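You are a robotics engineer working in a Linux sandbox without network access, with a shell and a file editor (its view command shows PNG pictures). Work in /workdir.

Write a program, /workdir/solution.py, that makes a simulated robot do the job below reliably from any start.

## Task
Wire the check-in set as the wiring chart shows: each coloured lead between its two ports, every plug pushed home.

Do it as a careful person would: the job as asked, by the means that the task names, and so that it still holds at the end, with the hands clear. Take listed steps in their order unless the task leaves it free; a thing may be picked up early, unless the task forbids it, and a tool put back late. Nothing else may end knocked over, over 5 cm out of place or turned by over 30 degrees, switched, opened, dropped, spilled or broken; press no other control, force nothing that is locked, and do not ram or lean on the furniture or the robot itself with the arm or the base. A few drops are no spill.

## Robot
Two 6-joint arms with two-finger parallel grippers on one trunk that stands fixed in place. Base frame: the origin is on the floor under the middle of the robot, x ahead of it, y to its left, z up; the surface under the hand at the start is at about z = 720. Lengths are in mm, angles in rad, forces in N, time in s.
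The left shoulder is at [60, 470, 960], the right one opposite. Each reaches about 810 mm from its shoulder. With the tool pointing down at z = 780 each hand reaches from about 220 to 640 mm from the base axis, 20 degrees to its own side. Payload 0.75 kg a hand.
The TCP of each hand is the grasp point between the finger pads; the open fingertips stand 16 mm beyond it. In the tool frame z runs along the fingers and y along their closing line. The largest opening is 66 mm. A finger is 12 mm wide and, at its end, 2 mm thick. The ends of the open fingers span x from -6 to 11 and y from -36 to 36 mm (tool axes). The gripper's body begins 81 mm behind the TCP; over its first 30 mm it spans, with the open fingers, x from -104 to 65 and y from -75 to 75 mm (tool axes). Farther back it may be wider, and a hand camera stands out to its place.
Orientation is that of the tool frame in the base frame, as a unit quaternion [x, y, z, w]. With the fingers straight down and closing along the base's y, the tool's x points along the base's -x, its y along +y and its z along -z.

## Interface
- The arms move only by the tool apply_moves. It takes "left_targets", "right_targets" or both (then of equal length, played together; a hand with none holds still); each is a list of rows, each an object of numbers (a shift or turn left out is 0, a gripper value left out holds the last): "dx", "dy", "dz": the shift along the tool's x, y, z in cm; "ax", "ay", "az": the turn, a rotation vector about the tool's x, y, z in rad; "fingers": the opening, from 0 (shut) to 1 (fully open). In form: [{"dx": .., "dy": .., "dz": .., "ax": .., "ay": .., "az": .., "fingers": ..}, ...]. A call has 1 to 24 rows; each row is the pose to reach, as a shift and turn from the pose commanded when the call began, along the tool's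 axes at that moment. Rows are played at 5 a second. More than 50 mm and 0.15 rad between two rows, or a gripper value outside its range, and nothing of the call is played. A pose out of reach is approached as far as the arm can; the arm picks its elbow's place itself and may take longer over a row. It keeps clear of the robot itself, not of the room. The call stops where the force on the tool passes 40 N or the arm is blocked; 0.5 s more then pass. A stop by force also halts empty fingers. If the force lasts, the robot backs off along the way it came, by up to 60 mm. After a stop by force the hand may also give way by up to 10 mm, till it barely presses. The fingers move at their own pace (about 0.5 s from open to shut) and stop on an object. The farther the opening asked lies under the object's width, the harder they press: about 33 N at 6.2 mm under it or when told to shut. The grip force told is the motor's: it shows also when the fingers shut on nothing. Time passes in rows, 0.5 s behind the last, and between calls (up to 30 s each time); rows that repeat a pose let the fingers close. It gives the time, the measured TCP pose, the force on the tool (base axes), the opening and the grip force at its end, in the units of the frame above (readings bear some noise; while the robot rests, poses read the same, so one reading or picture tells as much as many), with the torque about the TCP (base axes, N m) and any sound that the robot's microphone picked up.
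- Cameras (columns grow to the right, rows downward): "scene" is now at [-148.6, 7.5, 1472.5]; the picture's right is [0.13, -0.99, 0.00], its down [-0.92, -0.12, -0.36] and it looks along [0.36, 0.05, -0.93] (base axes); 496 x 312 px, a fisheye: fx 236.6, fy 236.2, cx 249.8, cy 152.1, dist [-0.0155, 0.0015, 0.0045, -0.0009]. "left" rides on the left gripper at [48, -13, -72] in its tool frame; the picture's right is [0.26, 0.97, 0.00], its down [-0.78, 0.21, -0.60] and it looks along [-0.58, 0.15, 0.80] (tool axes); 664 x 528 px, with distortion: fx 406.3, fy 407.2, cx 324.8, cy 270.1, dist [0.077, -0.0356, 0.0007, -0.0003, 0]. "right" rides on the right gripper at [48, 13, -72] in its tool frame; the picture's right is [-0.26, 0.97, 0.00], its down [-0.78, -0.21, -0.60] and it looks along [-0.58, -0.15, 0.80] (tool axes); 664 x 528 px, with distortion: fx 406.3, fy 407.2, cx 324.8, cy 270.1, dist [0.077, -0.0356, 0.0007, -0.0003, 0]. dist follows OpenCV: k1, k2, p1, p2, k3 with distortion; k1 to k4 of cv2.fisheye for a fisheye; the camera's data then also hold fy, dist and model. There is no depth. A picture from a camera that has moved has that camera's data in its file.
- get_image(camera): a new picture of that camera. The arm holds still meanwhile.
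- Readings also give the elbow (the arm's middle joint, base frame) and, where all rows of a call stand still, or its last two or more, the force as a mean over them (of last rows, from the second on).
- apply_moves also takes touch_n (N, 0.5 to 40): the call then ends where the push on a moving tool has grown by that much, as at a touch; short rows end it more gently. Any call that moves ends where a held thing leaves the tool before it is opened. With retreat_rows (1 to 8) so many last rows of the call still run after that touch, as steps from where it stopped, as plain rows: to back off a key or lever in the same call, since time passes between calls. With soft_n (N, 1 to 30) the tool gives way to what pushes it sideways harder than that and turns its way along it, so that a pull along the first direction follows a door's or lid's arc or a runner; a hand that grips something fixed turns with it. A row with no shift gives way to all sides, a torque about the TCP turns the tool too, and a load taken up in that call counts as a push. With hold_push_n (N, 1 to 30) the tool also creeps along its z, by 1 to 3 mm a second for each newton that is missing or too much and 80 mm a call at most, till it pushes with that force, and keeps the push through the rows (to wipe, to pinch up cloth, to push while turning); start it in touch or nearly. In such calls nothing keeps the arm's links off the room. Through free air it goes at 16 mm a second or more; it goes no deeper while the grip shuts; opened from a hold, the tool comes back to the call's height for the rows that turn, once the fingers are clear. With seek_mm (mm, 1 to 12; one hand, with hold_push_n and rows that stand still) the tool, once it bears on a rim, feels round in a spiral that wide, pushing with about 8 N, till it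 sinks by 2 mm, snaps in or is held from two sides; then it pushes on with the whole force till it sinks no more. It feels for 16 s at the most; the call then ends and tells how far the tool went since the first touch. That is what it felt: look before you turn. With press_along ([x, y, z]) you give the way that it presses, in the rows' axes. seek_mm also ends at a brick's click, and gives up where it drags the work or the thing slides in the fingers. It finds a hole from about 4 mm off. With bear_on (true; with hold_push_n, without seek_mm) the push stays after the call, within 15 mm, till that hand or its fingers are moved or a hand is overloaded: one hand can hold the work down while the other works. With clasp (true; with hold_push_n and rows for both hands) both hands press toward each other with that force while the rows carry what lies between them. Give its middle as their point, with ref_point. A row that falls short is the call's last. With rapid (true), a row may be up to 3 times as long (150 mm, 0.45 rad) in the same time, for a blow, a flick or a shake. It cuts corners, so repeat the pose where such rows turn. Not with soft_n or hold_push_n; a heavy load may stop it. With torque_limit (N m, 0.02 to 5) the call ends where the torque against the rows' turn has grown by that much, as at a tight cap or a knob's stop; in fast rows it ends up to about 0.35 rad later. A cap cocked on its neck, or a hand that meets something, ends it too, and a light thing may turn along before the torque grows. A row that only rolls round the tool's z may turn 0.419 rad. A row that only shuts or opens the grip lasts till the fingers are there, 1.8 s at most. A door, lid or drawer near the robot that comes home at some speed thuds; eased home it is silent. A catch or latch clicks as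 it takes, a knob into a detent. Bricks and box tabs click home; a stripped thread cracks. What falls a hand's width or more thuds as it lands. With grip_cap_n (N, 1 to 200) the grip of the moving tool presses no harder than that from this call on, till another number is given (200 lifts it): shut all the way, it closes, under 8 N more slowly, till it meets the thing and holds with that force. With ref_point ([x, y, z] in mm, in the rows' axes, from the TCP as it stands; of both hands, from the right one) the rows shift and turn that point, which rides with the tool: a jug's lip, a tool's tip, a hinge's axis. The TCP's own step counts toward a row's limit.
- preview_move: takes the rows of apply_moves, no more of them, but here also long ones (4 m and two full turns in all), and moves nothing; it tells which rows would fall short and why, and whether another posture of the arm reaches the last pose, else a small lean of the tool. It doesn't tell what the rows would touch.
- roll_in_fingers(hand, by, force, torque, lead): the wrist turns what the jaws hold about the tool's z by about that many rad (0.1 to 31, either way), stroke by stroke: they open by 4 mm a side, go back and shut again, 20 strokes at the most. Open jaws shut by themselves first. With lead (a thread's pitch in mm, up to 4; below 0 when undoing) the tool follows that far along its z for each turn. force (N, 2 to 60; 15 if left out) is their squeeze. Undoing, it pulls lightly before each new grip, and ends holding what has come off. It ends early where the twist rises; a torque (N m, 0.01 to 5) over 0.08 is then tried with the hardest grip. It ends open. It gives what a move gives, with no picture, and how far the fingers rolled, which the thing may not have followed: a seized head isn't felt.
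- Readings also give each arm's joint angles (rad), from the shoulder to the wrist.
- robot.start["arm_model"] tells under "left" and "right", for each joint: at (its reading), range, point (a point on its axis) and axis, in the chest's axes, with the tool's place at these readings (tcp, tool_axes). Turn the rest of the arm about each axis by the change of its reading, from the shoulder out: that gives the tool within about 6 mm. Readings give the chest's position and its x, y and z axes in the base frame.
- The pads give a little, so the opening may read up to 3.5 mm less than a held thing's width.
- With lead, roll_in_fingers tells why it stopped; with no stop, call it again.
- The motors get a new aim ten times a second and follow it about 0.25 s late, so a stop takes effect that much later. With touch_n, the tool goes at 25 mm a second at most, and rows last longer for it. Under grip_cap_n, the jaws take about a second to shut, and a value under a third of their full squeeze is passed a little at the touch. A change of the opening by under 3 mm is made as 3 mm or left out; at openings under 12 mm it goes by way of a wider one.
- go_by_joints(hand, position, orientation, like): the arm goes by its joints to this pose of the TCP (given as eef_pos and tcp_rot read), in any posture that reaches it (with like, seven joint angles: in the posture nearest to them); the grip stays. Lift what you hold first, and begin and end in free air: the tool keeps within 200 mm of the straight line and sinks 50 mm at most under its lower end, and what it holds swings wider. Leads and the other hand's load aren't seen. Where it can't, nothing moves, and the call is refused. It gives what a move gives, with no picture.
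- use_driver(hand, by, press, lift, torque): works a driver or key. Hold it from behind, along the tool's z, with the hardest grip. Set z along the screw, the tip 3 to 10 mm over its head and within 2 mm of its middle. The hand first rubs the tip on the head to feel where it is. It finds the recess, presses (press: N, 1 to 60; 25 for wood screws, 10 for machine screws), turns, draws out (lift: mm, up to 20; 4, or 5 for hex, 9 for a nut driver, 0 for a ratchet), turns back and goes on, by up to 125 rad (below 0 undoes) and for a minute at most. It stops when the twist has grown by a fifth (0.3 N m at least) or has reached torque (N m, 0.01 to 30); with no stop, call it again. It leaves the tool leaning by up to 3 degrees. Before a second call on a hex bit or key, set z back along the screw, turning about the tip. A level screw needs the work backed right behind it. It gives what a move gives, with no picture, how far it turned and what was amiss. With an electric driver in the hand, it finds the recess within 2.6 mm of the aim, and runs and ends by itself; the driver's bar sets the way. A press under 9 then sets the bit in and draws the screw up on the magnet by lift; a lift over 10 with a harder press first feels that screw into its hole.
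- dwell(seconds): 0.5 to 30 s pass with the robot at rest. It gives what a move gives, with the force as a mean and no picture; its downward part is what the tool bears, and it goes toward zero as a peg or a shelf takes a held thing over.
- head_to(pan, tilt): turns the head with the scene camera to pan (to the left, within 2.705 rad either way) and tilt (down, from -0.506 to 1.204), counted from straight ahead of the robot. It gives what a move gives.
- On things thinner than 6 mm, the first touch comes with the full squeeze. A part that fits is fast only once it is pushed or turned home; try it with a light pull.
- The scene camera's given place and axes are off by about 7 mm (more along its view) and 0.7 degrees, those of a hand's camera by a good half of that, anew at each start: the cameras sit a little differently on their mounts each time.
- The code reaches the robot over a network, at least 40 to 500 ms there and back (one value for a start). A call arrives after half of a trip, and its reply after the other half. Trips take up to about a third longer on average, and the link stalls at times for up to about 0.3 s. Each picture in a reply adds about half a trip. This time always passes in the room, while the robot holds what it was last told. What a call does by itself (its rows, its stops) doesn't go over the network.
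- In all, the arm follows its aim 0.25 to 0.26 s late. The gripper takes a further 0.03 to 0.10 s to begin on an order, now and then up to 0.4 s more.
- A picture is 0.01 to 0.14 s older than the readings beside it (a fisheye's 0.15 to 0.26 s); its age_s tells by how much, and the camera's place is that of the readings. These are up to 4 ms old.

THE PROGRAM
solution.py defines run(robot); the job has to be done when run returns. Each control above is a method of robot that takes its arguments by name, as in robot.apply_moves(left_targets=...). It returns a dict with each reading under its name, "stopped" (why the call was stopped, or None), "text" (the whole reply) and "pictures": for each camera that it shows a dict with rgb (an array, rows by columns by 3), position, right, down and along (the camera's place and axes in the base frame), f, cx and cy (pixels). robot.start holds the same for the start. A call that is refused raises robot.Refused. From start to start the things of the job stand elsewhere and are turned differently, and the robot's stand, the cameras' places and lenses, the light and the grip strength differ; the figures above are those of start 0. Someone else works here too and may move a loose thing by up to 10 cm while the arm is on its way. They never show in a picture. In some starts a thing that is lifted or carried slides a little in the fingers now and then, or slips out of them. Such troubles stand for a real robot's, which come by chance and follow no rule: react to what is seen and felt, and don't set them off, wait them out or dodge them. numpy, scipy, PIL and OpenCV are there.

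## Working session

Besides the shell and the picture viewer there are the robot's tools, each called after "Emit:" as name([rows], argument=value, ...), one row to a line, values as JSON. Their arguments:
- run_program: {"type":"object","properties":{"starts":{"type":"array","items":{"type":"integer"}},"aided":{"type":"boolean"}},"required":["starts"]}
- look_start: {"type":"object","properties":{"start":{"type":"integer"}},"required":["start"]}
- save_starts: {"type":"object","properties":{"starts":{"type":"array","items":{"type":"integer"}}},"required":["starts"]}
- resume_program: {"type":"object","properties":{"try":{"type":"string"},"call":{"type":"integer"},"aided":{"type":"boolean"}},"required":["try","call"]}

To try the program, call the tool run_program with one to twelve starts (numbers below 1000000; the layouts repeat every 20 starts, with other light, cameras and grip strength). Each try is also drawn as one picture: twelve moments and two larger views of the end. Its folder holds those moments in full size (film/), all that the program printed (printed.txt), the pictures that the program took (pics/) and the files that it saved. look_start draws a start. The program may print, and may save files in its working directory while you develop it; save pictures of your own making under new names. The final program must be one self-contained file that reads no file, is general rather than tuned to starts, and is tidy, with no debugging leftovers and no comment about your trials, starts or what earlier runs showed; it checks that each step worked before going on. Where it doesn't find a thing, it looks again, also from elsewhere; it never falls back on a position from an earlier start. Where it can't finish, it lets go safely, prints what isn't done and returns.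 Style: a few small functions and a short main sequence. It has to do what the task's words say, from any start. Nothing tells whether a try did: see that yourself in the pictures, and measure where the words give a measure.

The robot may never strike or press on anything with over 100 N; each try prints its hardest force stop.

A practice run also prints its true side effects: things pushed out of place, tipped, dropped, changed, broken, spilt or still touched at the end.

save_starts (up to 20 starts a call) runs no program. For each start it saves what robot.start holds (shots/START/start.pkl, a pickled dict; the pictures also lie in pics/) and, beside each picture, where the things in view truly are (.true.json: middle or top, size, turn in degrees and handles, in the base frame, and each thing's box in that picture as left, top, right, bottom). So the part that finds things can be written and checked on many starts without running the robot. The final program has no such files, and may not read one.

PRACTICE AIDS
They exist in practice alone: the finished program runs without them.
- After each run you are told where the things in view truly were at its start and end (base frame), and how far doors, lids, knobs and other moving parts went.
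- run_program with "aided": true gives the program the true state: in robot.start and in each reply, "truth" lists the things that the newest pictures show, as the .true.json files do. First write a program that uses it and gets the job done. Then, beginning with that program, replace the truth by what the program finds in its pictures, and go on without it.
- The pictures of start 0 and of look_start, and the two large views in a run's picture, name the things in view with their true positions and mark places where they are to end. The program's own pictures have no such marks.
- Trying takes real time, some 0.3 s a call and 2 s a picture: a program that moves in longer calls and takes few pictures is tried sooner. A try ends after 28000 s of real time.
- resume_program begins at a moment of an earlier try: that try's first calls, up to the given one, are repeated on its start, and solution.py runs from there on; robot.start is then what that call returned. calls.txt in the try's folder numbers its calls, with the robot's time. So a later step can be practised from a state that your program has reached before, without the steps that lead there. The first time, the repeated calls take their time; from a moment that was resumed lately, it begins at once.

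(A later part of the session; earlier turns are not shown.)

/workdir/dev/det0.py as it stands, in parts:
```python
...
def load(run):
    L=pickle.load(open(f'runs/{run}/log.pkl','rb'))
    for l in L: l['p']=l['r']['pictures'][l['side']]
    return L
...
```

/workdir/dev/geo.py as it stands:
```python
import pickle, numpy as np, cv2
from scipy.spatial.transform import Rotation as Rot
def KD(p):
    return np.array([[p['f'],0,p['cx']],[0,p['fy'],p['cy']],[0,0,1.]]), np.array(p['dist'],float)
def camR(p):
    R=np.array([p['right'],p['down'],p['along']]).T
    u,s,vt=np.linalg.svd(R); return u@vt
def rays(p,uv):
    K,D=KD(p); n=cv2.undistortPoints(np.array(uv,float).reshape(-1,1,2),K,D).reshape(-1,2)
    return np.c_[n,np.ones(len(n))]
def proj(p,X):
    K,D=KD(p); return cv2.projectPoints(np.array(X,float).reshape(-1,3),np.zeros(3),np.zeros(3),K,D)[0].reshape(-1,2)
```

```bash
cd /workdir; cat > dev/fing2.py <<'E'
import sys; sys.path.insert(0,'dev')
from det0 import *
from scipy.optimize import least_squares
np.set_printoptions(suppress=True,precision=2,linewidth=150)
runs=['004_start0','004_start1','004_start6','004_start7','004_start14']
data=[]
for ri,run in enumerate(runs):
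    for l in load(run):
        if l['tag']!='fing': continue
        s=l['side']; p=l['p']; Rt=Rot.from_quat(l['last'][s+'_tcp_rot']).as_matrix(); t=np.array(l['last'][s+'_eef_pos'])
        w=l['last'][s+'_width']
        if w>15: data.append((ri*2+(s=='right'),s,w,p,Rt.T@(p['position']-t),Rt.T@camR(p)))
def ray(d,u,v): return d[5]@rays(d[3],[(663-u,527-v)])[0]
d=data[0]
for uv in [(215,277),(197,309),(157,0),(185,135)]:
    r=ray(d,*uv); print(d[4]+r*(33-d[4][1])/r[1])
n1=np.cross(ray(data[0],197,309),ray(data[0],0,197)); n2=np.cross(ray(data[0],470,378),ray(data[0],663,364))*[1,-1,1]
e=np.cross(n1,n2); print(e/e[2]*-30)
rear=e/e[2]*-30
r=ray(d,185,135); F=d[4]+r*(33-d[4][1])/r[1]
# params: A(x,y,z) B(x,y,z) front dx,dy ; rear dx,dy
m0=np.r_[-.6,0,16,9.4,0,16,(F[0]+.6)/(16-F[2])*25,0,rear[:2]*25/30]
def segs(m,w):
    A,B=m[:3],m[3:6]; Cc=A+[m[6],m[7],-25]; D=B+[m[8],m[9],-25]; out=[]
    for sg in (1,-1):
        f=lambda X:(X+[0,w/2,0])*[1,sg,1]
        for a,b,n in ((Cc,A,14),(A,B,6),(B,D,14)):
            a,b=f(a),f(b)
            if sg<0: a,b=b,a
            t=np.linspace(.12,.88,n)[:,None]; out.append(np.stack([a+t*(b-a),a+(t+.02)*(b-a)],1))
    return np.concatenate(out)
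def pr(d,x,X):
    c=x[10+6*d[0]:16+6*d[0]]; R=d[5]@Rot.from_rotvec(c[3:]).as_matrix()
    return proj(d[3],(X-d[4]-c[:3])@R)
x=np.r_[m0,np.zeros(60)]
for reach in (25,12,6,3,3):
    M=[]
    for d in data:
        S=segs(x[:10],d[2]); a=pr(d,x,S[:,0]); t=pr(d,x,S[:,1])-a; t/=np.linalg.norm(t,axis=1)[:,None]; n=np.c_[t[:,1],-t[:,0]]
        g=cv2.GaussianBlur(np.sqrt(d[3]['rgb'].max(2).astype(np.float32)+10),(0,0),1.0) if reach>3 else cv2.GaussianBlur(d[3]['rgb'].max(2).astype(np.float32),(0,0),.8)/20
        s=np.arange(-reach,reach+.01,.5); P=a[:,None]+s[None,:,None]*n[:,None]
        v=map_coordinates(g,[P[...,1],P[...,0]],order=1); dv=(v[:,2:]-v[:,:-2])*(SG:=1 if 'SG' not in globals() else SG)
        if d is data[0] and reach==25 and dv.max(1).sum()<-dv.min(1).sum(): SG=-1; dv=-dv
        k=dv.argmax(1); ok=(dv.max(1)>.5)&(k>0)&(k<dv.shape[1]-1); k=np.clip(k,1,dv.shape[1]-2); i=np.arange(len(k))
        o=s[k+1]+.25*(dv[i,k-1]-dv[i,k+1])/(dv[i,k-1]-2*dv[i,k]+dv[i,k+1]-1e-9)
        if d[2]<30: ok[34+14:34+20]=False if d[1]=='left' else ok[34+14:34+20]; ok[14:20]=False if d[1]=='right' else ok[14:20]
        M.append((a+o[:,None]*n,n,ok))
    def res(x):
        return np.concatenate([(((pr(d,x,segs(x[:10],d[2])[:,0])-m)*n).sum(1))[ok] for d,(m,n,ok) in zip(data,M)]+[(x[10:].reshape(10,6)/[3,3,3,.005,.005,.005]).ravel()*.3])
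    r=least_squares(res,x,loss='cauchy',f_scale=max(reach/8,.5),max_nfev=12,x_scale='jac'); x=r.x
    print(reach,SG,x[:10],np.median(abs(r.fun)),len(r.fun))
print(x[10:].reshape(10,6)*[1,1,1,57.3,57.3,57.3])
ims=[]
for k in (0,3,12,13,14,15):
    d=data[k]; im=d[3]['rgb'].copy()
    for u in pr(d,x,segs(x[:10],d[2])[:,0]): cv2.circle(im,tuple(np.int32(u.round())),1,(255,0,0),-1)
    ims.append(im[::-1,::-1])
cv2.imwrite('tmp/a.png',np.vstack([np.hstack(ims[:3]),np.hstack(ims[3:])])[...,::-1])
E
time python3 dev/fing2.py
```

```text
[-0.01 33.   16.1 ]
[ 9.87 33.   15.79]
[-13.22  33.   -43.08]
[ -8.18  33.   -21.68]
[  2.67  22.64 -30.  ]
25 1 [-1.15  0.34 16.37  9.61  0.05 16.07 -6.36  1.06  2.31 17.73] 1.103871208567105 2382
12 1 [-1.15  0.34 16.37  9.61  0.05 16.07 -6.36  1.06  2.31 17.73] 0.9320127926766956 2178
6 1 [-1.15  0.34 16.37  9.61  0.05 16.07 -6.36  1.06  2.31 17.73] 0.8366887494921611 2010
3 1 [-1.15  0.34 16.37  9.61  0.05 16.07 -6.36  1.06  2.31 17.73] 0.6972444355487895 1685
3 1 [-1.15  0.34 16.37  9.61  0.05 16.07 -6.36  1.06  2.31 17.73] 0.6972444355487895 1685
[[  -0.09   -0.14   -0.61   -0.03   -0.12    0.27]
 [   0.45    0.85    0.33    0.35    0.33   -0.36]
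 [   0.25    3.23   -3.14   -0.06    0.58    0.59]
 [   2.45   -1.5     0.64   -0.23   -0.7     1.57]
 [   0.15    1.77   -1.44    0.01    0.24    0.12]
 [   0.12   -1.99   -3.45   -0.17   -0.66   -0.16]
 [5165.53 4820.05 1425.38   40.66   78.92    5.91]
 [  -1.37   -1.22    6.04   -1.48   -0.52   -1.02]
 [  -1.26    0.68    3.58   -0.52   -0.02    0.45]
 [  -2.83    0.81    2.36   -0.85    0.92    2.23]]
real	0m7.489s
user	0m8.975s
sys	0m0.100s
```

```bash
cd /workdir; python3 - <<'E'
s=open('dev/fing2.py').read()
s=s.replace("""    r=least_squares(res,x,loss='cauchy',f_scale=max(reach/8,.5),max_nfev=12,x_scale='jac'); x=r.x
    print(reach,SG,x[:10],np.median(abs(r.fun)),len(r.fun))""","""    for it in range(4):
        r=res(x); J=np.array([(res(x+e*1e-5)-r)/1e-5 for e in np.eye(70)]).T
        w=1/(1+(r/max(reach/5,.5))**2)/10; w[-60:]=1 
        if reach>6: J[:,:10]=0
        x=x-np.linalg.solve((J*w[:,None]).T@J+1e-3*np.eye(70),J.T@(w*r))
    print(reach,SG,x[:10],np.median(abs(r)),len(r))""").replace("(25,12,6,3,3)","(25,25,12,6,6,3,3)")
open('dev/fing2.py','w').write(s)
E
time python3 dev/fing2.py
```

```text
[-0.01 33.   16.1 ]
[ 9.87 33.   15.79]
[-13.22  33.   -43.08]
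[ -8.18  33.   -21.68]
[  2.67  22.64 -30.  ]
25 1 [-0.6   0.   16.    9.4   0.   16.   -5.03  0.    2.23 18.87] 1.1898295339900566 2382
25 1 [-0.6   0.   16.    9.4   0.   16.   -5.03  0.    2.23 18.87] 1.1532557594394734 2573
12 1 [-0.6   0.   16.    9.4   0.   16.   -5.03  0.    2.23 18.87] 1.0966589549505525 2590
6 1 [-0.68 -0.08 15.7   9.15  0.31 17.13 -8.22  2.06  5.49  9.35] 0.37385272636097666 2482
6 1 [-0.7  -0.06 15.79  9.11  0.35 17.26 -8.9   2.46  4.68 11.69] 0.3714990238826631 2612
3 1 [-0.74 -0.08 15.87  9.05  0.36 17.44 -8.88  2.46  4.55 12.07] 0.3577716183556181 2601
3 1 [-0.74 -0.08 15.88  9.04  0.36 17.46 -8.9   2.46  4.52 12.16] 0.35393223666235746 2595
[[ -0.08  -0.45  -0.49  -0.04  -0.01  -0.08]
 [  0.65   1.11   0.37   0.18   0.24  -0.05]
 [  1.01   4.39  -3.28  -0.2   -0.12   0.17]
 [  3.68  -2.5    9.73  -0.06  -0.41   0.34]
 [  0.38   2.68  -1.86   0.2   -0.27  -0.13]
 [  4.06  -1.91 -13.8   -0.16  -0.28   0.18]
 [  2.74   2.26   1.11  -0.04   0.24  -0.3 ]
 [ -4.78  -3.31   2.01   0.15   0.34   0.35]
 [ -2.32   1.75   4.06   0.27  -0.53   0.21]
 [ -5.36   2.53   2.16  -0.03  -0.13  -0.06]]
real	0m13.249s
user	0m16.218s
sys	0m0.100s
```

View /workdir/tmp/a.png

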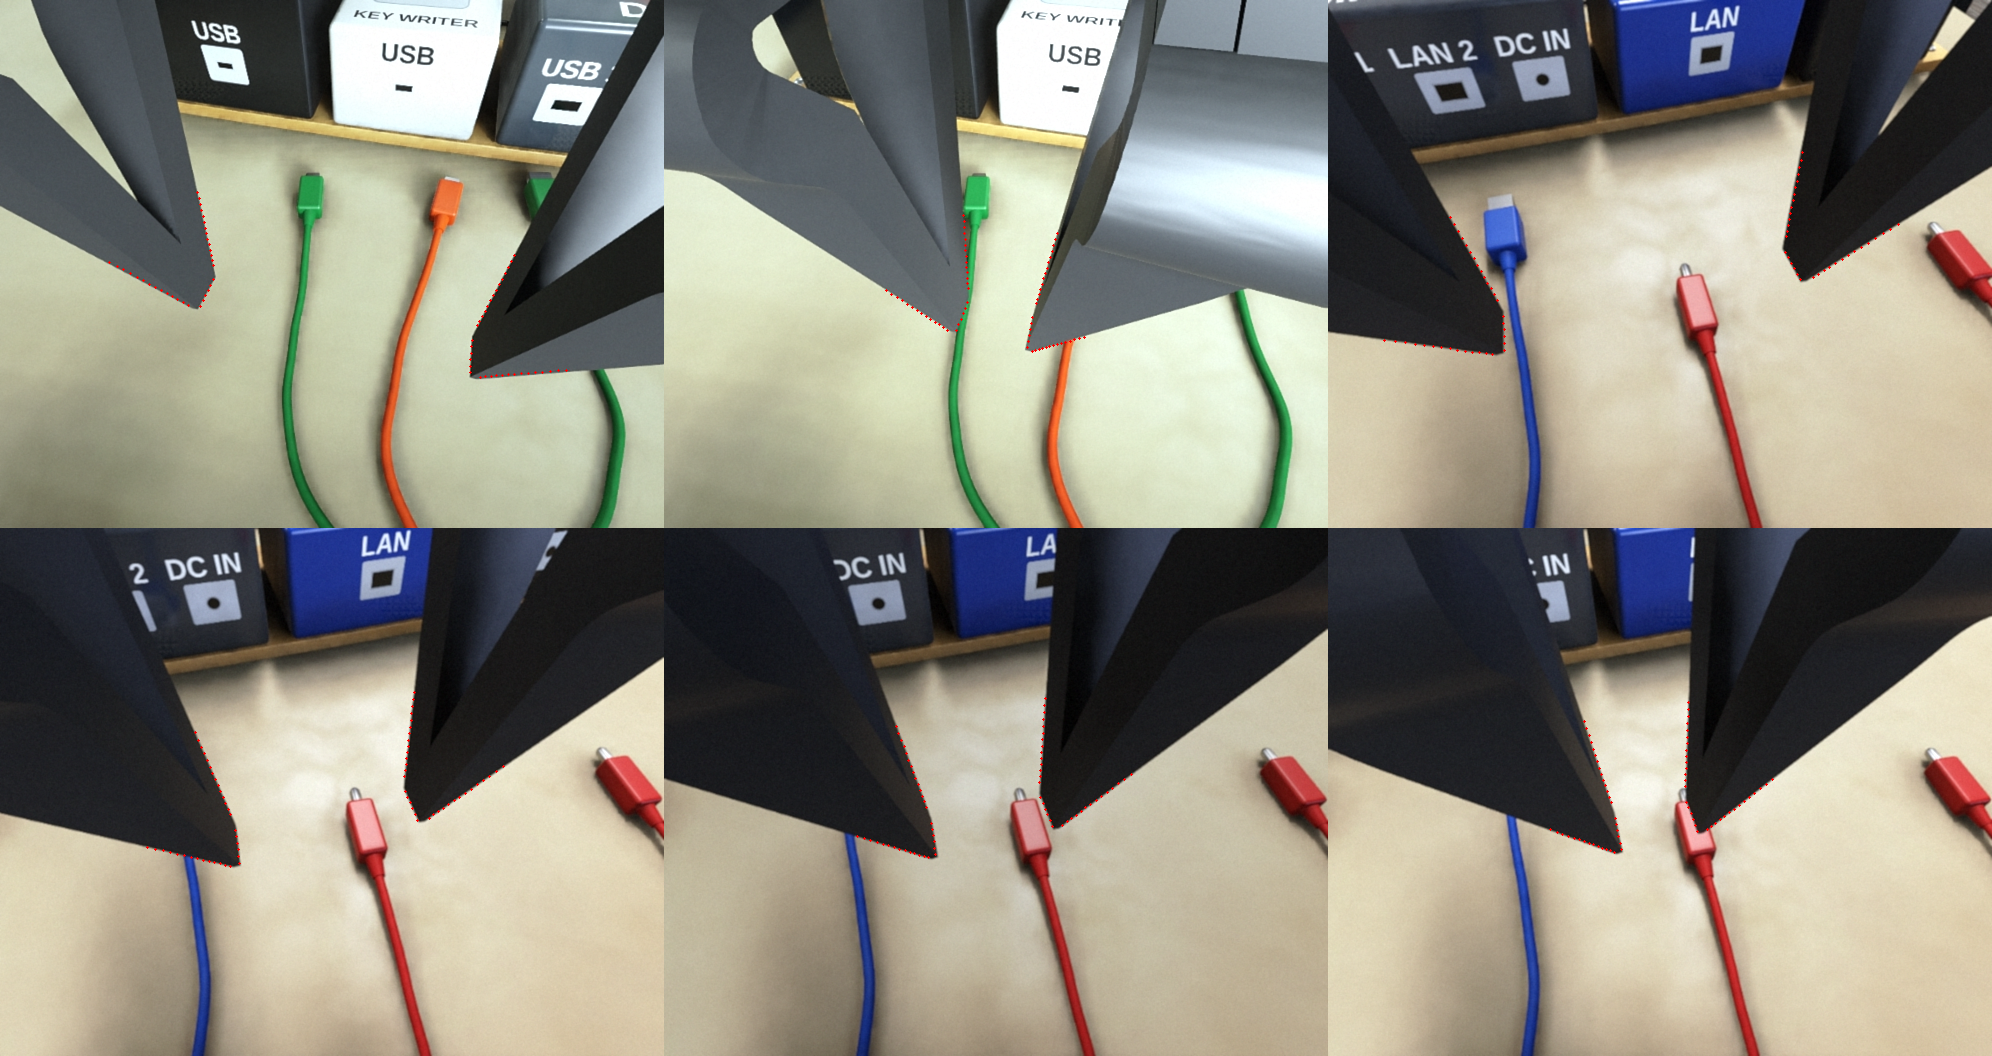

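```bash
cd /workdir; sed -i 's/if w>15: data/if w>35: data/; s/for k in (0,3,12,13,14,15)/for k in (0,1,6,7,10,11)/' dev/fing2.py; sed -i 's/        if reach>6: J\[:,:10\]=0/        if reach>6: J[:,:10]=0\n        J[:,7]=0; J[:,2]=0/; s/(25,25,12,6,6,3,3)/(35,25,25,12,6,6,3,3,3)/' dev/fing2.py; python3 dev/fing2.py | tail -12
cat > dev/ba1.py <<'E'
import sys; sys.path.insert(0,'dev')
from det0 import *
np.set_printoptions(suppress=True,precision=3,linewidth=170)
cams,(Y,S,Z,Xo,B,bl,C)=pickle.load(open('tmp/ba0.pkl','rb'))
# per camera: free f, cx, cy, bloom
for ri in range(5):
  for side in ('left','right'):
    D=[]
    for k,(r,i,sd,R,t,o) in enumerate(cams):
        if r!=ri or sd!=side or len(o)<2: continue
        Rb=Rot.from_euler('z',B[ri,3]).as_matrix(); Rc=Rb.T@Rot.from_rotvec(C[k,3:]).as_matrix()@R; tc=Rb.T@(t+C[k,:3]-B[ri,:3])
        X=[];U=[]
        for j,sg,uv in o:
            X.append(np.c_[np.zeros(4),Y[j]+sg[:,0]*12.92,sg[:,1]*10.95]); U.append(uv)
        X=np.array(X);U=np.array(U); c=(X-tc)@Rc
        if np.std(c[...,:2]/c[...,2:]-U)*406<.35: D.append((X,U,Rc,tc))
    def res(x):
        out=[]
        for k,(X,U,Rc,tc) in enumerate(D):
            c=(X-tc-x[4+6*k:7+6*k])@Rc@Rot.from_rotvec(x[7+6*k:10+6*k]).as_matrix(); p=c[...,:2]/c[...,2:]*406*(1+x[0])+x[1:3]
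            dd=p-p.mean(1,keepdims=True); dd/=np.linalg.norm(dd,axis=2,keepdims=True)
            out.append((p+dd*1.4*x[3]-U*406).ravel())
        return np.concatenate(out)
    from scipy.optimize import least_squares
    r=least_squares(res,np.zeros(4+6*len(D)),method='lm'); cov=np.linalg.inv(r.jac.T@r.jac)*r.fun.var()
    print(ri,side,len(D),r.x[:4],np.sqrt(np.diag(cov))[:4],r.fun.std().round(3))
E
python3 dev/ba1.py
```

```text
3 1 [-2.15  0.68 16.    9.45  0.07 14.39 -3.56  0.    4.61 12.  ] 0.34811907100055534 1346
3 1 [-2.13  0.67 16.    9.44  0.08 14.44 -3.56  0.    4.62 11.99] 0.3442237801984318 1345
[[ -0.19   0.15  -2.76   0.04  -0.32  -0.31]
 [  0.73   0.72  -1.91   0.24   0.45   0.06]
 [  0.61   4.22  -5.53  -0.1   -0.03   0.09]
 [  3.57  -2.99   7.68   0.06  -0.19   0.37]
 [  0.4    2.91  -3.98   0.24  -0.39  -0.21]
 [  3.98  -2.58 -15.9   -0.1    0.04   0.24]
 [  2.53   2.73  -1.02   0.1   -0.01  -0.39]
 [ -4.44  -2.96  -0.4   -0.05   0.2    0.33]
 [ -2.25   1.39   1.98   0.18  -0.36   0.15]
 [ -4.93   1.45   0.23  -0.07   0.47   0.11]]
0 left 3 [-0.038 -2.715  9.6    0.203] [ 0.048  5.835 10.622  0.017] 0.099
0 right 8 [-0.021 -0.189  6.809  0.059] [0.026 1.657 4.825 0.019] 0.177
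1 left 4 [-0.015  0.811 -0.783  0.121] [0.011 0.995 2.466 0.011] 0.079
1 right 10 [ 0.001 -1.305 -4.126  0.186] [0.006 0.902 1.448 0.009] 0.097
2 left 1 [0.009 1.913 0.692 0.222] [  110.485 13065.855 16686.267     0.018] 0.064
2 right 9 [-0.006 -0.809 -4.533  0.168] [0.005 0.682 1.243 0.009] 0.102
3 left 4 [-0.016 -0.472  4.528  0.121] [0.01  1.092 2.935 0.018] 0.12
3 right 6 [-0.006 -0.292  6.201  0.055] [0.038 4.995 8.324 0.014] 0.12
4 left 5 [ 0.004  1.281  1.012 -0.016] [0.007 0.785 1.785 0.012] 0.097
4 right 6 [ 0.003 -0.488 -4.479  0.078] [0.004 0.637 1.302 0.01 ] 0.086
```

```bash
cd /workdir; sed -i 's/J\[:,7\]=0; J\[:,2\]=0/J[:,[0,1,2,5,7]]=0/' dev/fing2.py; sed -i 's/^ims=\[\]/for d,(m,n,ok) in list(zip(data,M))[:8]:\n    e=((pr(d,x,segs(x[:10],d[2])[:,0])-m)*n).sum(1); e[~ok]=np.nan; print(d[1],d[2],np.array2string(e[::2],precision=1,max_line_width=250))\nims=[]/' dev/fing2.py; python3 dev/fing2.py | tail -19
```

```text
3 1 [-0.6   0.   16.    9.98 -0.02 16.   -3.46  0.    4.76 11.52] 0.3372858830008849 1279
[[  0.14   0.11  -0.75   0.03  -0.22  -0.29]
 [  1.     0.63   0.16   0.25   0.42   0.07]
 [  0.9    4.03  -3.47  -0.09   0.12   0.09]
 [  3.78  -3.16   9.62   0.13  -0.15   0.33]
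 [  0.71   2.82  -1.93   0.24  -0.29  -0.2 ]
 [  4.26  -2.49 -13.81  -0.1   -0.07   0.23]
 [  2.8    2.73   1.01   0.11   0.06  -0.37]
 [ -3.99  -2.9    1.57  -0.08   0.12   0.33]
 [ -1.77   1.59   3.99   0.11  -0.42   0.16]
 [ -4.62   1.35   2.13  -0.01   0.42   0.08]]
left 65.9 [ nan -2.  -1.7 -1.1 -0.6 -0.3  0.1 -0.   0.3  0.1 -0.6 -0.6 -0.6 -0.6 -1.  -1.  -1.4 -0.4 -0.1 -0.   0.1  0.5  0.5  0.6 -0.  -0.2 -0.8  0.2  0.1 -0.4 -0.4 -0.4 -0.6 -0.4]
left 40.0 [-0.1 -0.4 -0.1 -0.  -0.3 -0.1  0.   0.3  0.1  0.2  0.7  0.5  0.4  0.1  0.3 -0.1 -0.1 -0.4  0.3  1.   1.5  nan  nan  nan -0.4 -0.4 -0.6  0.6  0.6  0.4  0.2  0.3  0.1  0.1]
right 65.9 [ 0.8  0.6  0.4  0.1  0.  -0.5 -0.6 -0.5 -0.3 -0.   0.5  0.5  0.5  0.5  0.6  0.9  0.9  0.8 -0.1 -0.4 -0.8 -1.3 -1.7  nan  1.1  0.8  1.3 -0.1 -0.2  0.1  0.1  0.3  0.2  0.4]
right 40.0 [ nan  nan  nan  nan  1.9  1.4  0.8 -0.   0.   0.1 -0.9 -0.8 -0.9 -0.5 -0.7 -0.4 -0.5  0.  -0.1  0.3  0.2 -0.1 -0.2 -0.4  0.1  0.1  0.3 -0.5 -0.4 -0.2 -0.3 -0.1  0.  -0.1]
left 66.0 [-1.8 -1.8 -1.2 -0.9 -0.8 -0.2  0.3 -0.8 -0.8 -0.8 -1.2 -1.2 -1.2 -1.3 -1.8 -1.7 -2.2 -0.1 -0.   0.   0.3  0.2  0.2  0.2  0.1 -0.  -0.3 -0.3  0.  -0.3 -0.1 -0.3 -0.3 -0.4]
left 40.0 [ 0.2  0.2  0.2  0.1  0.2  0.3  0.4  0.1  0.3  0.2  0.6  0.6  0.5  0.2  0.2  0.1 -0.2 -0.2  0.   nan  1.4  nan  nan  nan  0.1 -0.1 -0.5  0.8  0.4  0.6  0.4  0.4  0.2  0.1]
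right 66.0 [ 1.4  1.   0.7  0.5  0.3 -0.2 -0.3 -0.6 -0.2  0.3  0.3  0.2  0.1  0.2  0.5  0.6  0.5 -1.4 -1.8 -2.4  nan  nan  nan  nan -1.2 -1.2 -1.   1.2  1.1  1.1  1.1  1.1  1.   1.1]
right 40.0 [ nan  nan  nan  1.7  1.1  0.4 -0.3 -1.7 -1.3 -0.7 -0.5 -0.4 -0.8 -0.5 -0.5 -0.3 -0.1  0.7  0.6  0.6  0.5  0.4  0.3  0.3  0.3  0.4  0.5 -0.4 -0.3 -0.2 -0.3 -0.1 -0.1 -0.1]
```

```bash
mkdir -p /workdir/src; cd /workdir; cat > src/a_head.py <<'E'
"""Wire the check-in set: plug each coloured lead into the two ports that the chart gives it.

All poses are 4x4 matrices in the frame of the set: x runs into the boxes from their port
faces, y to the left from the computer's middle port, z up from the table. Lengths are in mm.
"""
from collections import namedtuple

import cv2
import numpy as np
from scipy.ndimage import map_coordinates
from scipy.spatial.transform import Rotation

Kind = namedtuple("Kind", "width height length nose_width nose_height nose_length")
KINDS = {
    "usb-c": Kind(14, 11, 34, 8.4, 2.6, 8),
    "usb-a": Kind(17, 11, 34, 12, 4.5, 12),
    "lan": Kind(16, 15, 34, 11.7, 8, 14),
    "dc": Kind(13, 12, 34, 5.5, 5.5, 12),
}
Port = namedtuple("Port", "y kind")
PORTS = {
    "PRINTER": Port(285.0, "usb-c"),
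    "KEY WRITER": Port(175.5, "usb-c"),
    "USB 1": Port(90.6, "usb-a"),
    "USB 2": Port(45.3, "usb-a"),
    "LAN 1": Port(0.0, "lan"),
    "LAN 2": Port(-45.3, "lan"),
    "DC IN": Port(-90.6, "dc"),
    "DOOR LOCKS": Port(-187.5, "lan"),
    "POWER": Port(-300.0, "dc"),
}
PORT_Z = 38.0
BEZEL = (25.85, 21.9)
HOLE_PLAY = 1.0
TABLE_Z = 720.0

E
cat > src/b_geom.py <<'E'

# ---------------------------------------------------------------- geometry

def pose(shift=(0, 0, 0), turn=(0, 0, 0)):
    matrix = np.eye(4)
    matrix[:3, :3] = cv2.Rodrigues(np.array(turn, float))[0]
    matrix[:3, 3] = shift
    return matrix


def inverse(matrix):
    return np.linalg.inv(matrix)


def vector(matrix):
    """Shift and rotation vector of a pose."""
    return np.r_[matrix[:3, 3], Rotation.from_matrix(matrix[:3, :3]).as_rotvec()]


def nudged(matrix, step):
    """A pose moved by a shift and a rotation vector along its own axes."""
    return matrix @ pose(step[:3], step[3:6])


def apply(matrix, points):
    return np.asarray(points, float) @ matrix[:3, :3].T + matrix[:3, 3]


def unit(vectors):
    return vectors / (np.linalg.norm(vectors, axis=-1, keepdims=True) + 1e-12)


def jacobian(function, x):
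    base = function(x)
    return base, np.array([(function(x + 1e-4 * e) - base) / 1e-4 for e in np.eye(len(x))]).T


def stroke(a, b, count, margin=0.12):
    """Edge samples along a line, each a point and a second one just ahead of it."""
    a, b = np.array(a, float), np.array(b, float)
    points = a + np.linspace(margin, 1 - margin, count)[:, None] * (b - a)
    return np.stack([points, points + 0.2 * unit(b - a)], axis=1)

E
cat > src/c_view.py <<'E'

# ---------------------------------------------------------------- pictures

class View:
    """One picture of a hand camera. Points are in the camera's frame."""

    def __init__(self, picture):
        self.rgb = picture["rgb"].astype(np.float32)
        self.lens = np.array([[picture["f"], 0, picture["cx"]], [0, picture["fy"], picture["cy"]], [0, 0, 1]])
        self.dist = np.array(picture["dist"], float)
        self.clear = np.zeros(self.rgb.shape[:2], np.uint8)
        self.clear[4:-4, 4:-4] = 1

    def project(self, points):
        k1, k2, p1, p2 = self.dist[:4]
        depth = np.maximum(points[..., 2], 1.0)
        x, y = points[..., 0] / depth, points[..., 1] / depth
        r2 = np.minimum(x * x + y * y, 1.6)
        gain = 1 + k1 * r2 + k2 * r2 * r2
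        u = x * gain + 2 * p1 * x * y + p2 * (r2 + 2 * x * x)
        v = y * gain + 2 * p2 * x * y + p1 * (r2 + 2 * y * y)
        return np.stack([u, v], axis=-1) * np.diag(self.lens)[:2] + self.lens[:2, 2]

    def rays(self, pixels):
        flat = cv2.undistortPoints(np.array(pixels, float).reshape(-1, 1, 2), self.lens, self.dist)[:, 0]
        return np.c_[flat, np.ones(len(flat))]

    def hide(self, points, margin, mask=None):
        """Mark what lies behind the convex body with these corners."""
        mask = self.clear if mask is None else mask
        hull = cv2.convexHull(np.clip(self.project(points), -5000, 5000).round().astype(np.int32))
        cv2.fillConvexPoly(mask, hull, 0)
        cv2.polylines(mask, [hull], True, 0, 2 * margin)

    def normals(self, edges):
        """Where edge samples lie in the picture, and the direction to their right."""
        pixels = self.project(edges)
        along = unit(pixels[:, 1] - pixels[:, 0])
        return pixels[:, 0], np.c_[-along[:, 1], along[:, 0]]


def sample(image, pixels, order=1):
    return map_coordinates(image, [pixels[..., 1], pixels[..., 0]], order=order)


def rises(field, pixels, normals, reach):
    """The steepest rise of the field along each normal: how far off it is, and how steep."""
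    steps = np.arange(-reach - 1, reach + 1.01, 0.5)
    values = sample(field, pixels[:, None] + steps[:, None] * normals[:, None])
    slope = values[:, 3:] - values[:, :-3]
    middle = (steps[3:] + steps[:-3]) / 2
    peak = (slope * (1 - 0.3 * (middle / reach) ** 2))[:, 1:-1].argmax(axis=1) + 1
    before, top, after = (slope[np.arange(len(peak)), peak + k] for k in (-1, 0, 1))
    offset = np.clip(0.25 * (before - after) / np.minimum(before - 2 * top + after, -1e-6), -0.5, 0.5)
    return middle[peak] + offset, np.where((top >= before) & (top >= after), top / 1.5, 0)


Fit = namedtuple("Fit", "step spread seen matched")


def fit_edges(view, field, place, edges, prior, reaches, floor, start=None, clear=None):
    """Find the step for which the edges, put in the camera's frame by place(step), lie on rises
    of the field. edges(matrix) gives their samples; the field is higher to their right."""
    clear = view.clear if clear is None else clear
    size = len(prior)
    weight = np.diag(np.r_[np.zeros(size), 8.0])
    weight[:size, :size] = inverse(prior)
    x = np.r_[np.zeros(size) if start is None else start, 0.0]
    for reach in reaches:
        samples = edges(place(x[:size]))
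        pixels, normals = view.normals(apply(place(x[:size]), samples))
        offsets, steep = rises(field, pixels, normals, reach)
        found = pixels + offsets[:, None] * normals
        seen = sample(clear, pixels, 0) > 0
        usable = seen & (sample(clear, found, 0) > 0) & (steep > floor)

        def misses(y):
            gaps = view.project(apply(place(y[:size]), samples[:, 0])) - found
            return (gaps * normals).sum(axis=1) - y[size]  # the last unknown: bright areas bloom

        for scale in (reach / 2, reach / 4, reach / 6):
            miss, slopes = jacobian(misses, x)
            trust = usable / (1 + (miss / max(scale, 0.4)) ** 2) / max(scale, 0.6) ** 2
            information = (slopes.T * trust) @ slopes + weight
            x = x - np.linalg.solve(information, slopes.T @ (trust * miss) + weight @ x)
    return Fit(x[:size], inverse(information)[:size, :size], seen, usable & (abs(misses(x)) < 1.2))


def best_shift(view, field, edges, reach, cap, clear=None):
    """The shift in pixels that lays the most edge samples on rises of the field."""
    clear = view.clear if clear is None else clear
    pixels, normals = view.normals(edges)
    smooth = cv2.GaussianBlur(field, (0, 0), 1.2)
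    slope_v, slope_u = (g * clear for g in np.gradient(smooth))
    grid = np.stack(np.meshgrid(*[np.arange(-reach, reach + 1, 1.5)] * 2), axis=-1).reshape(-1, 2)
    at = pixels + grid[:, None]
    rise = sample(slope_u, at, 0) * normals[:, 0] + sample(slope_v, at, 0) * normals[:, 1]
    score = np.clip(rise / cap, -0.5, 1).sum(axis=1) * (1 - 0.15 * (grid ** 2).sum(axis=1) / reach ** 2)
    return grid[score.argmax()]


def step_for_shift(view, place, points, shift, prior):
    """The likeliest step that moves these points by so many pixels."""
    slopes = jacobian(lambda x: view.project(apply(place(x), points)).mean(axis=0), np.zeros(len(prior)))[1]
    return prior @ slopes.T @ np.linalg.solve(slopes @ prior @ slopes.T + 0.1 * np.eye(2), shift)

E
cat > src/d_models.py <<'E'

# ---------------------------------------------------------------- the fingers and the ports

FINGER = np.array([[-4.9, 0, -9], [-0.6, 0, 16], [9.8, 0, 16], [14.5, 11.6, -9]])  # outline, tool frame


def finger_points(points, opening, side):
    return (points + [0, opening / 2, 0]) * [1, side, 1]


def finger_edges(opening):
    outlines = finger_points(FINGER, opening, 1), finger_points(FINGER, opening, -1)[::-1]
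    return np.concatenate([stroke(line[k + 1], line[k], count) for line in outlines
                           for k, count in enumerate((14, 8, 14))])


def hide_fingers(view, mount, opening):
    """Mask the fingers out of a view; mount is the camera's pose on the tool."""
    body = np.array([[-0.6, 0, 16], [9.8, 0, 16], [-14, 0, -48], [22, 0, -48], [22, 36, -48], [-14, 60, -48]])
    for side in (1, -1):
        view.hide(apply(inverse(mount), finger_points(body, opening, side)), 4)


def frame_edges(y, width, height, bright_inside):
    corners = [(0, y + a * width / 2, PORT_Z + b * height / 2) for a, b in ((1, 1), (-1, 1), (-1, -1), (1, -1))]
    corners = corners if bright_inside else corners[::-1]
    return np.concatenate([stroke(a, b, int(2 + np.linalg.norm(np.subtract(a, b)) / 4), 0.2)
                           for a, b in zip(corners, corners[1:] + corners[:1])])


def port_edges(name):
    port = PORTS[name]
    kind = KINDS[port.kind]
    if port.kind == "dc":
        angle = np.linspace(0, 2 * np.pi, 12, endpoint=False)[:, None] + [0, 0.02]
        radius = (kind.nose_width + HOLE_PLAY) / 2
        hole = np.stack([0 * angle, port.y + radius * np.sin(angle), PORT_Z + radius * np.cos(angle)], axis=-1)
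    else:
        hole = frame_edges(port.y, kind.nose_width + HOLE_PLAY, kind.nose_height + HOLE_PLAY, False)
    if name == "KEY WRITER":
        return hole
    return np.concatenate([hole, frame_edges(port.y, *BEZEL, True)])


SET_EDGES = np.concatenate([port_edges(name) for name in PORTS])

E
cat > dev/lib.py <<'E'
import glob, pickle, os
_here=os.path.dirname(os.path.abspath(__file__))
for _f in sorted(glob.glob(_here+'/../src/*.py')): exec(compile(open(_f).read(),_f,'exec'))
np.set_printoptions(suppress=True,precision=2,linewidth=170)
def load(run):
    L=pickle.load(open(f'runs/{run}/log.pkl','rb'))
    for l in L: l['p']=l['r']['pictures'][l['side']]
    return L
def picpose(p):
    T=np.eye(4); T[:3,:3]=Rotation.from_matrix(np.array([p['right'],p['down'],p['along']]).T).as_matrix(); T[:3,3]=p['position']; return T
def readpose(la,side): return pose(la[side+'_eef_pos'],Rotation.from_quat(la[side+'_tcp_rot']).as_rotvec())
def dots(im,px,col=(255,0,0),sc=1):
    for u in px.reshape(-1,2):
        if abs(u).max()<3000: cv2.circle(im,tuple(np.int32(((u+.5)*sc-.5)*8)),int(8*max(1,sc/2.5)),col,-1,cv2.LINE_AA,3)
def sheet(ims,cols,name='tmp/a.png',flip=True):
    ims=[np.ascontiguousarray(i[::-1,::-1]) if flip else i for i in ims]
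    while len(ims)%cols: ims.append(ims[0]*0)
    cv2.imwrite(name,np.vstack([np.hstack(ims[i:i+cols]) for i in range(0,len(ims),cols)])[...,::-1])
E
cat > dev/t4.py <<'E'
import sys; sys.path.insert(0,'dev')
from lib import *
import time
ims=[]
for run in ['004_start0','004_start1','004_start6','004_start7','004_start14']:
  for l in load(run):
    s=l['side']; w=l['last'][s+'_width']
    if l['tag']!='fing' or w<60: continue
    t0=time.time()
    v=View(l['p']); M=inverse(readpose(l['last'],s))@picpose(l['p'])
    field=v.rgb.max(2); E=finger_edges(w); place=lambda x: inverse(nudged(M,x)); prior=np.diag(np.r_[4,4,7,[.006]*3]**2)
    sh=best_shift(v,field,apply(place(np.zeros(6)),E),45,6)
    f=fit_edges(v,field,place,lambda m:E,prior,(25,16,8,4,2),4,step_for_shift(v,place,E[:,0],sh,prior))
    print(run,s,sh,f.step*[1,1,1,57,57,57],f.matched.mean().round(2),round(time.time()-t0,2))
    hide_fingers(v,nudged(M,f.step),w); im=l['p']['rgb'].copy(); im[v.clear==0,0]=120; dots(im,v.project(apply(place(f.step),E[:,0]))); ims.append(cv2.resize(im,None,fx=.6,fy=.6))
sheet(ims,5)
E
python3 dev/t4.py
```

```text
004_start0 left [ 1.5 -1.5] [ 0.53  0.54 -0.41  0.05 -0.45 -0.25] 0.83 0.05
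004_start0 right [-4.5  7.5] [-0.   -1.16 -0.09  0.24  0.65  0.13] 0.86 0.04
004_start1 left [-18.  -9.] [ 5.47  2.87 -2.73  0.04 -0.6   0.21] 0.96 0.04
004_start1 right [12.  34.5] [-5.12 -7.85  5.73  0.15  0.38  0.39] 0.92 0.04
004_start6 left [-10.5  -1.5] [ 3.41  1.3  -1.27  0.28 -0.58 -0.21] 0.92 0.04
004_start6 right [ 30.  -10.5] [ -4.61   4.94 -10.62  -0.13   0.15  -0.16] 0.65 0.04
004_start7 left [-16.5  12. ] [ 4.41 -1.89 -0.59  0.17 -0.45 -0.36] 0.83 0.04
004_start7 right [ 13.5 -24. ] [-2.56  2.91  4.98  0.2   0.64  0.57] 0.89 0.04
004_start14 left [-7.5 -4.5] [ 0.88 -0.83  5.73  0.29 -0.49  0.01] 0.81 0.04
004_start14 right [-10.5 -19.5] [2.37 2.31 4.33 0.1  0.49 0.03] 0.78 0.04
```

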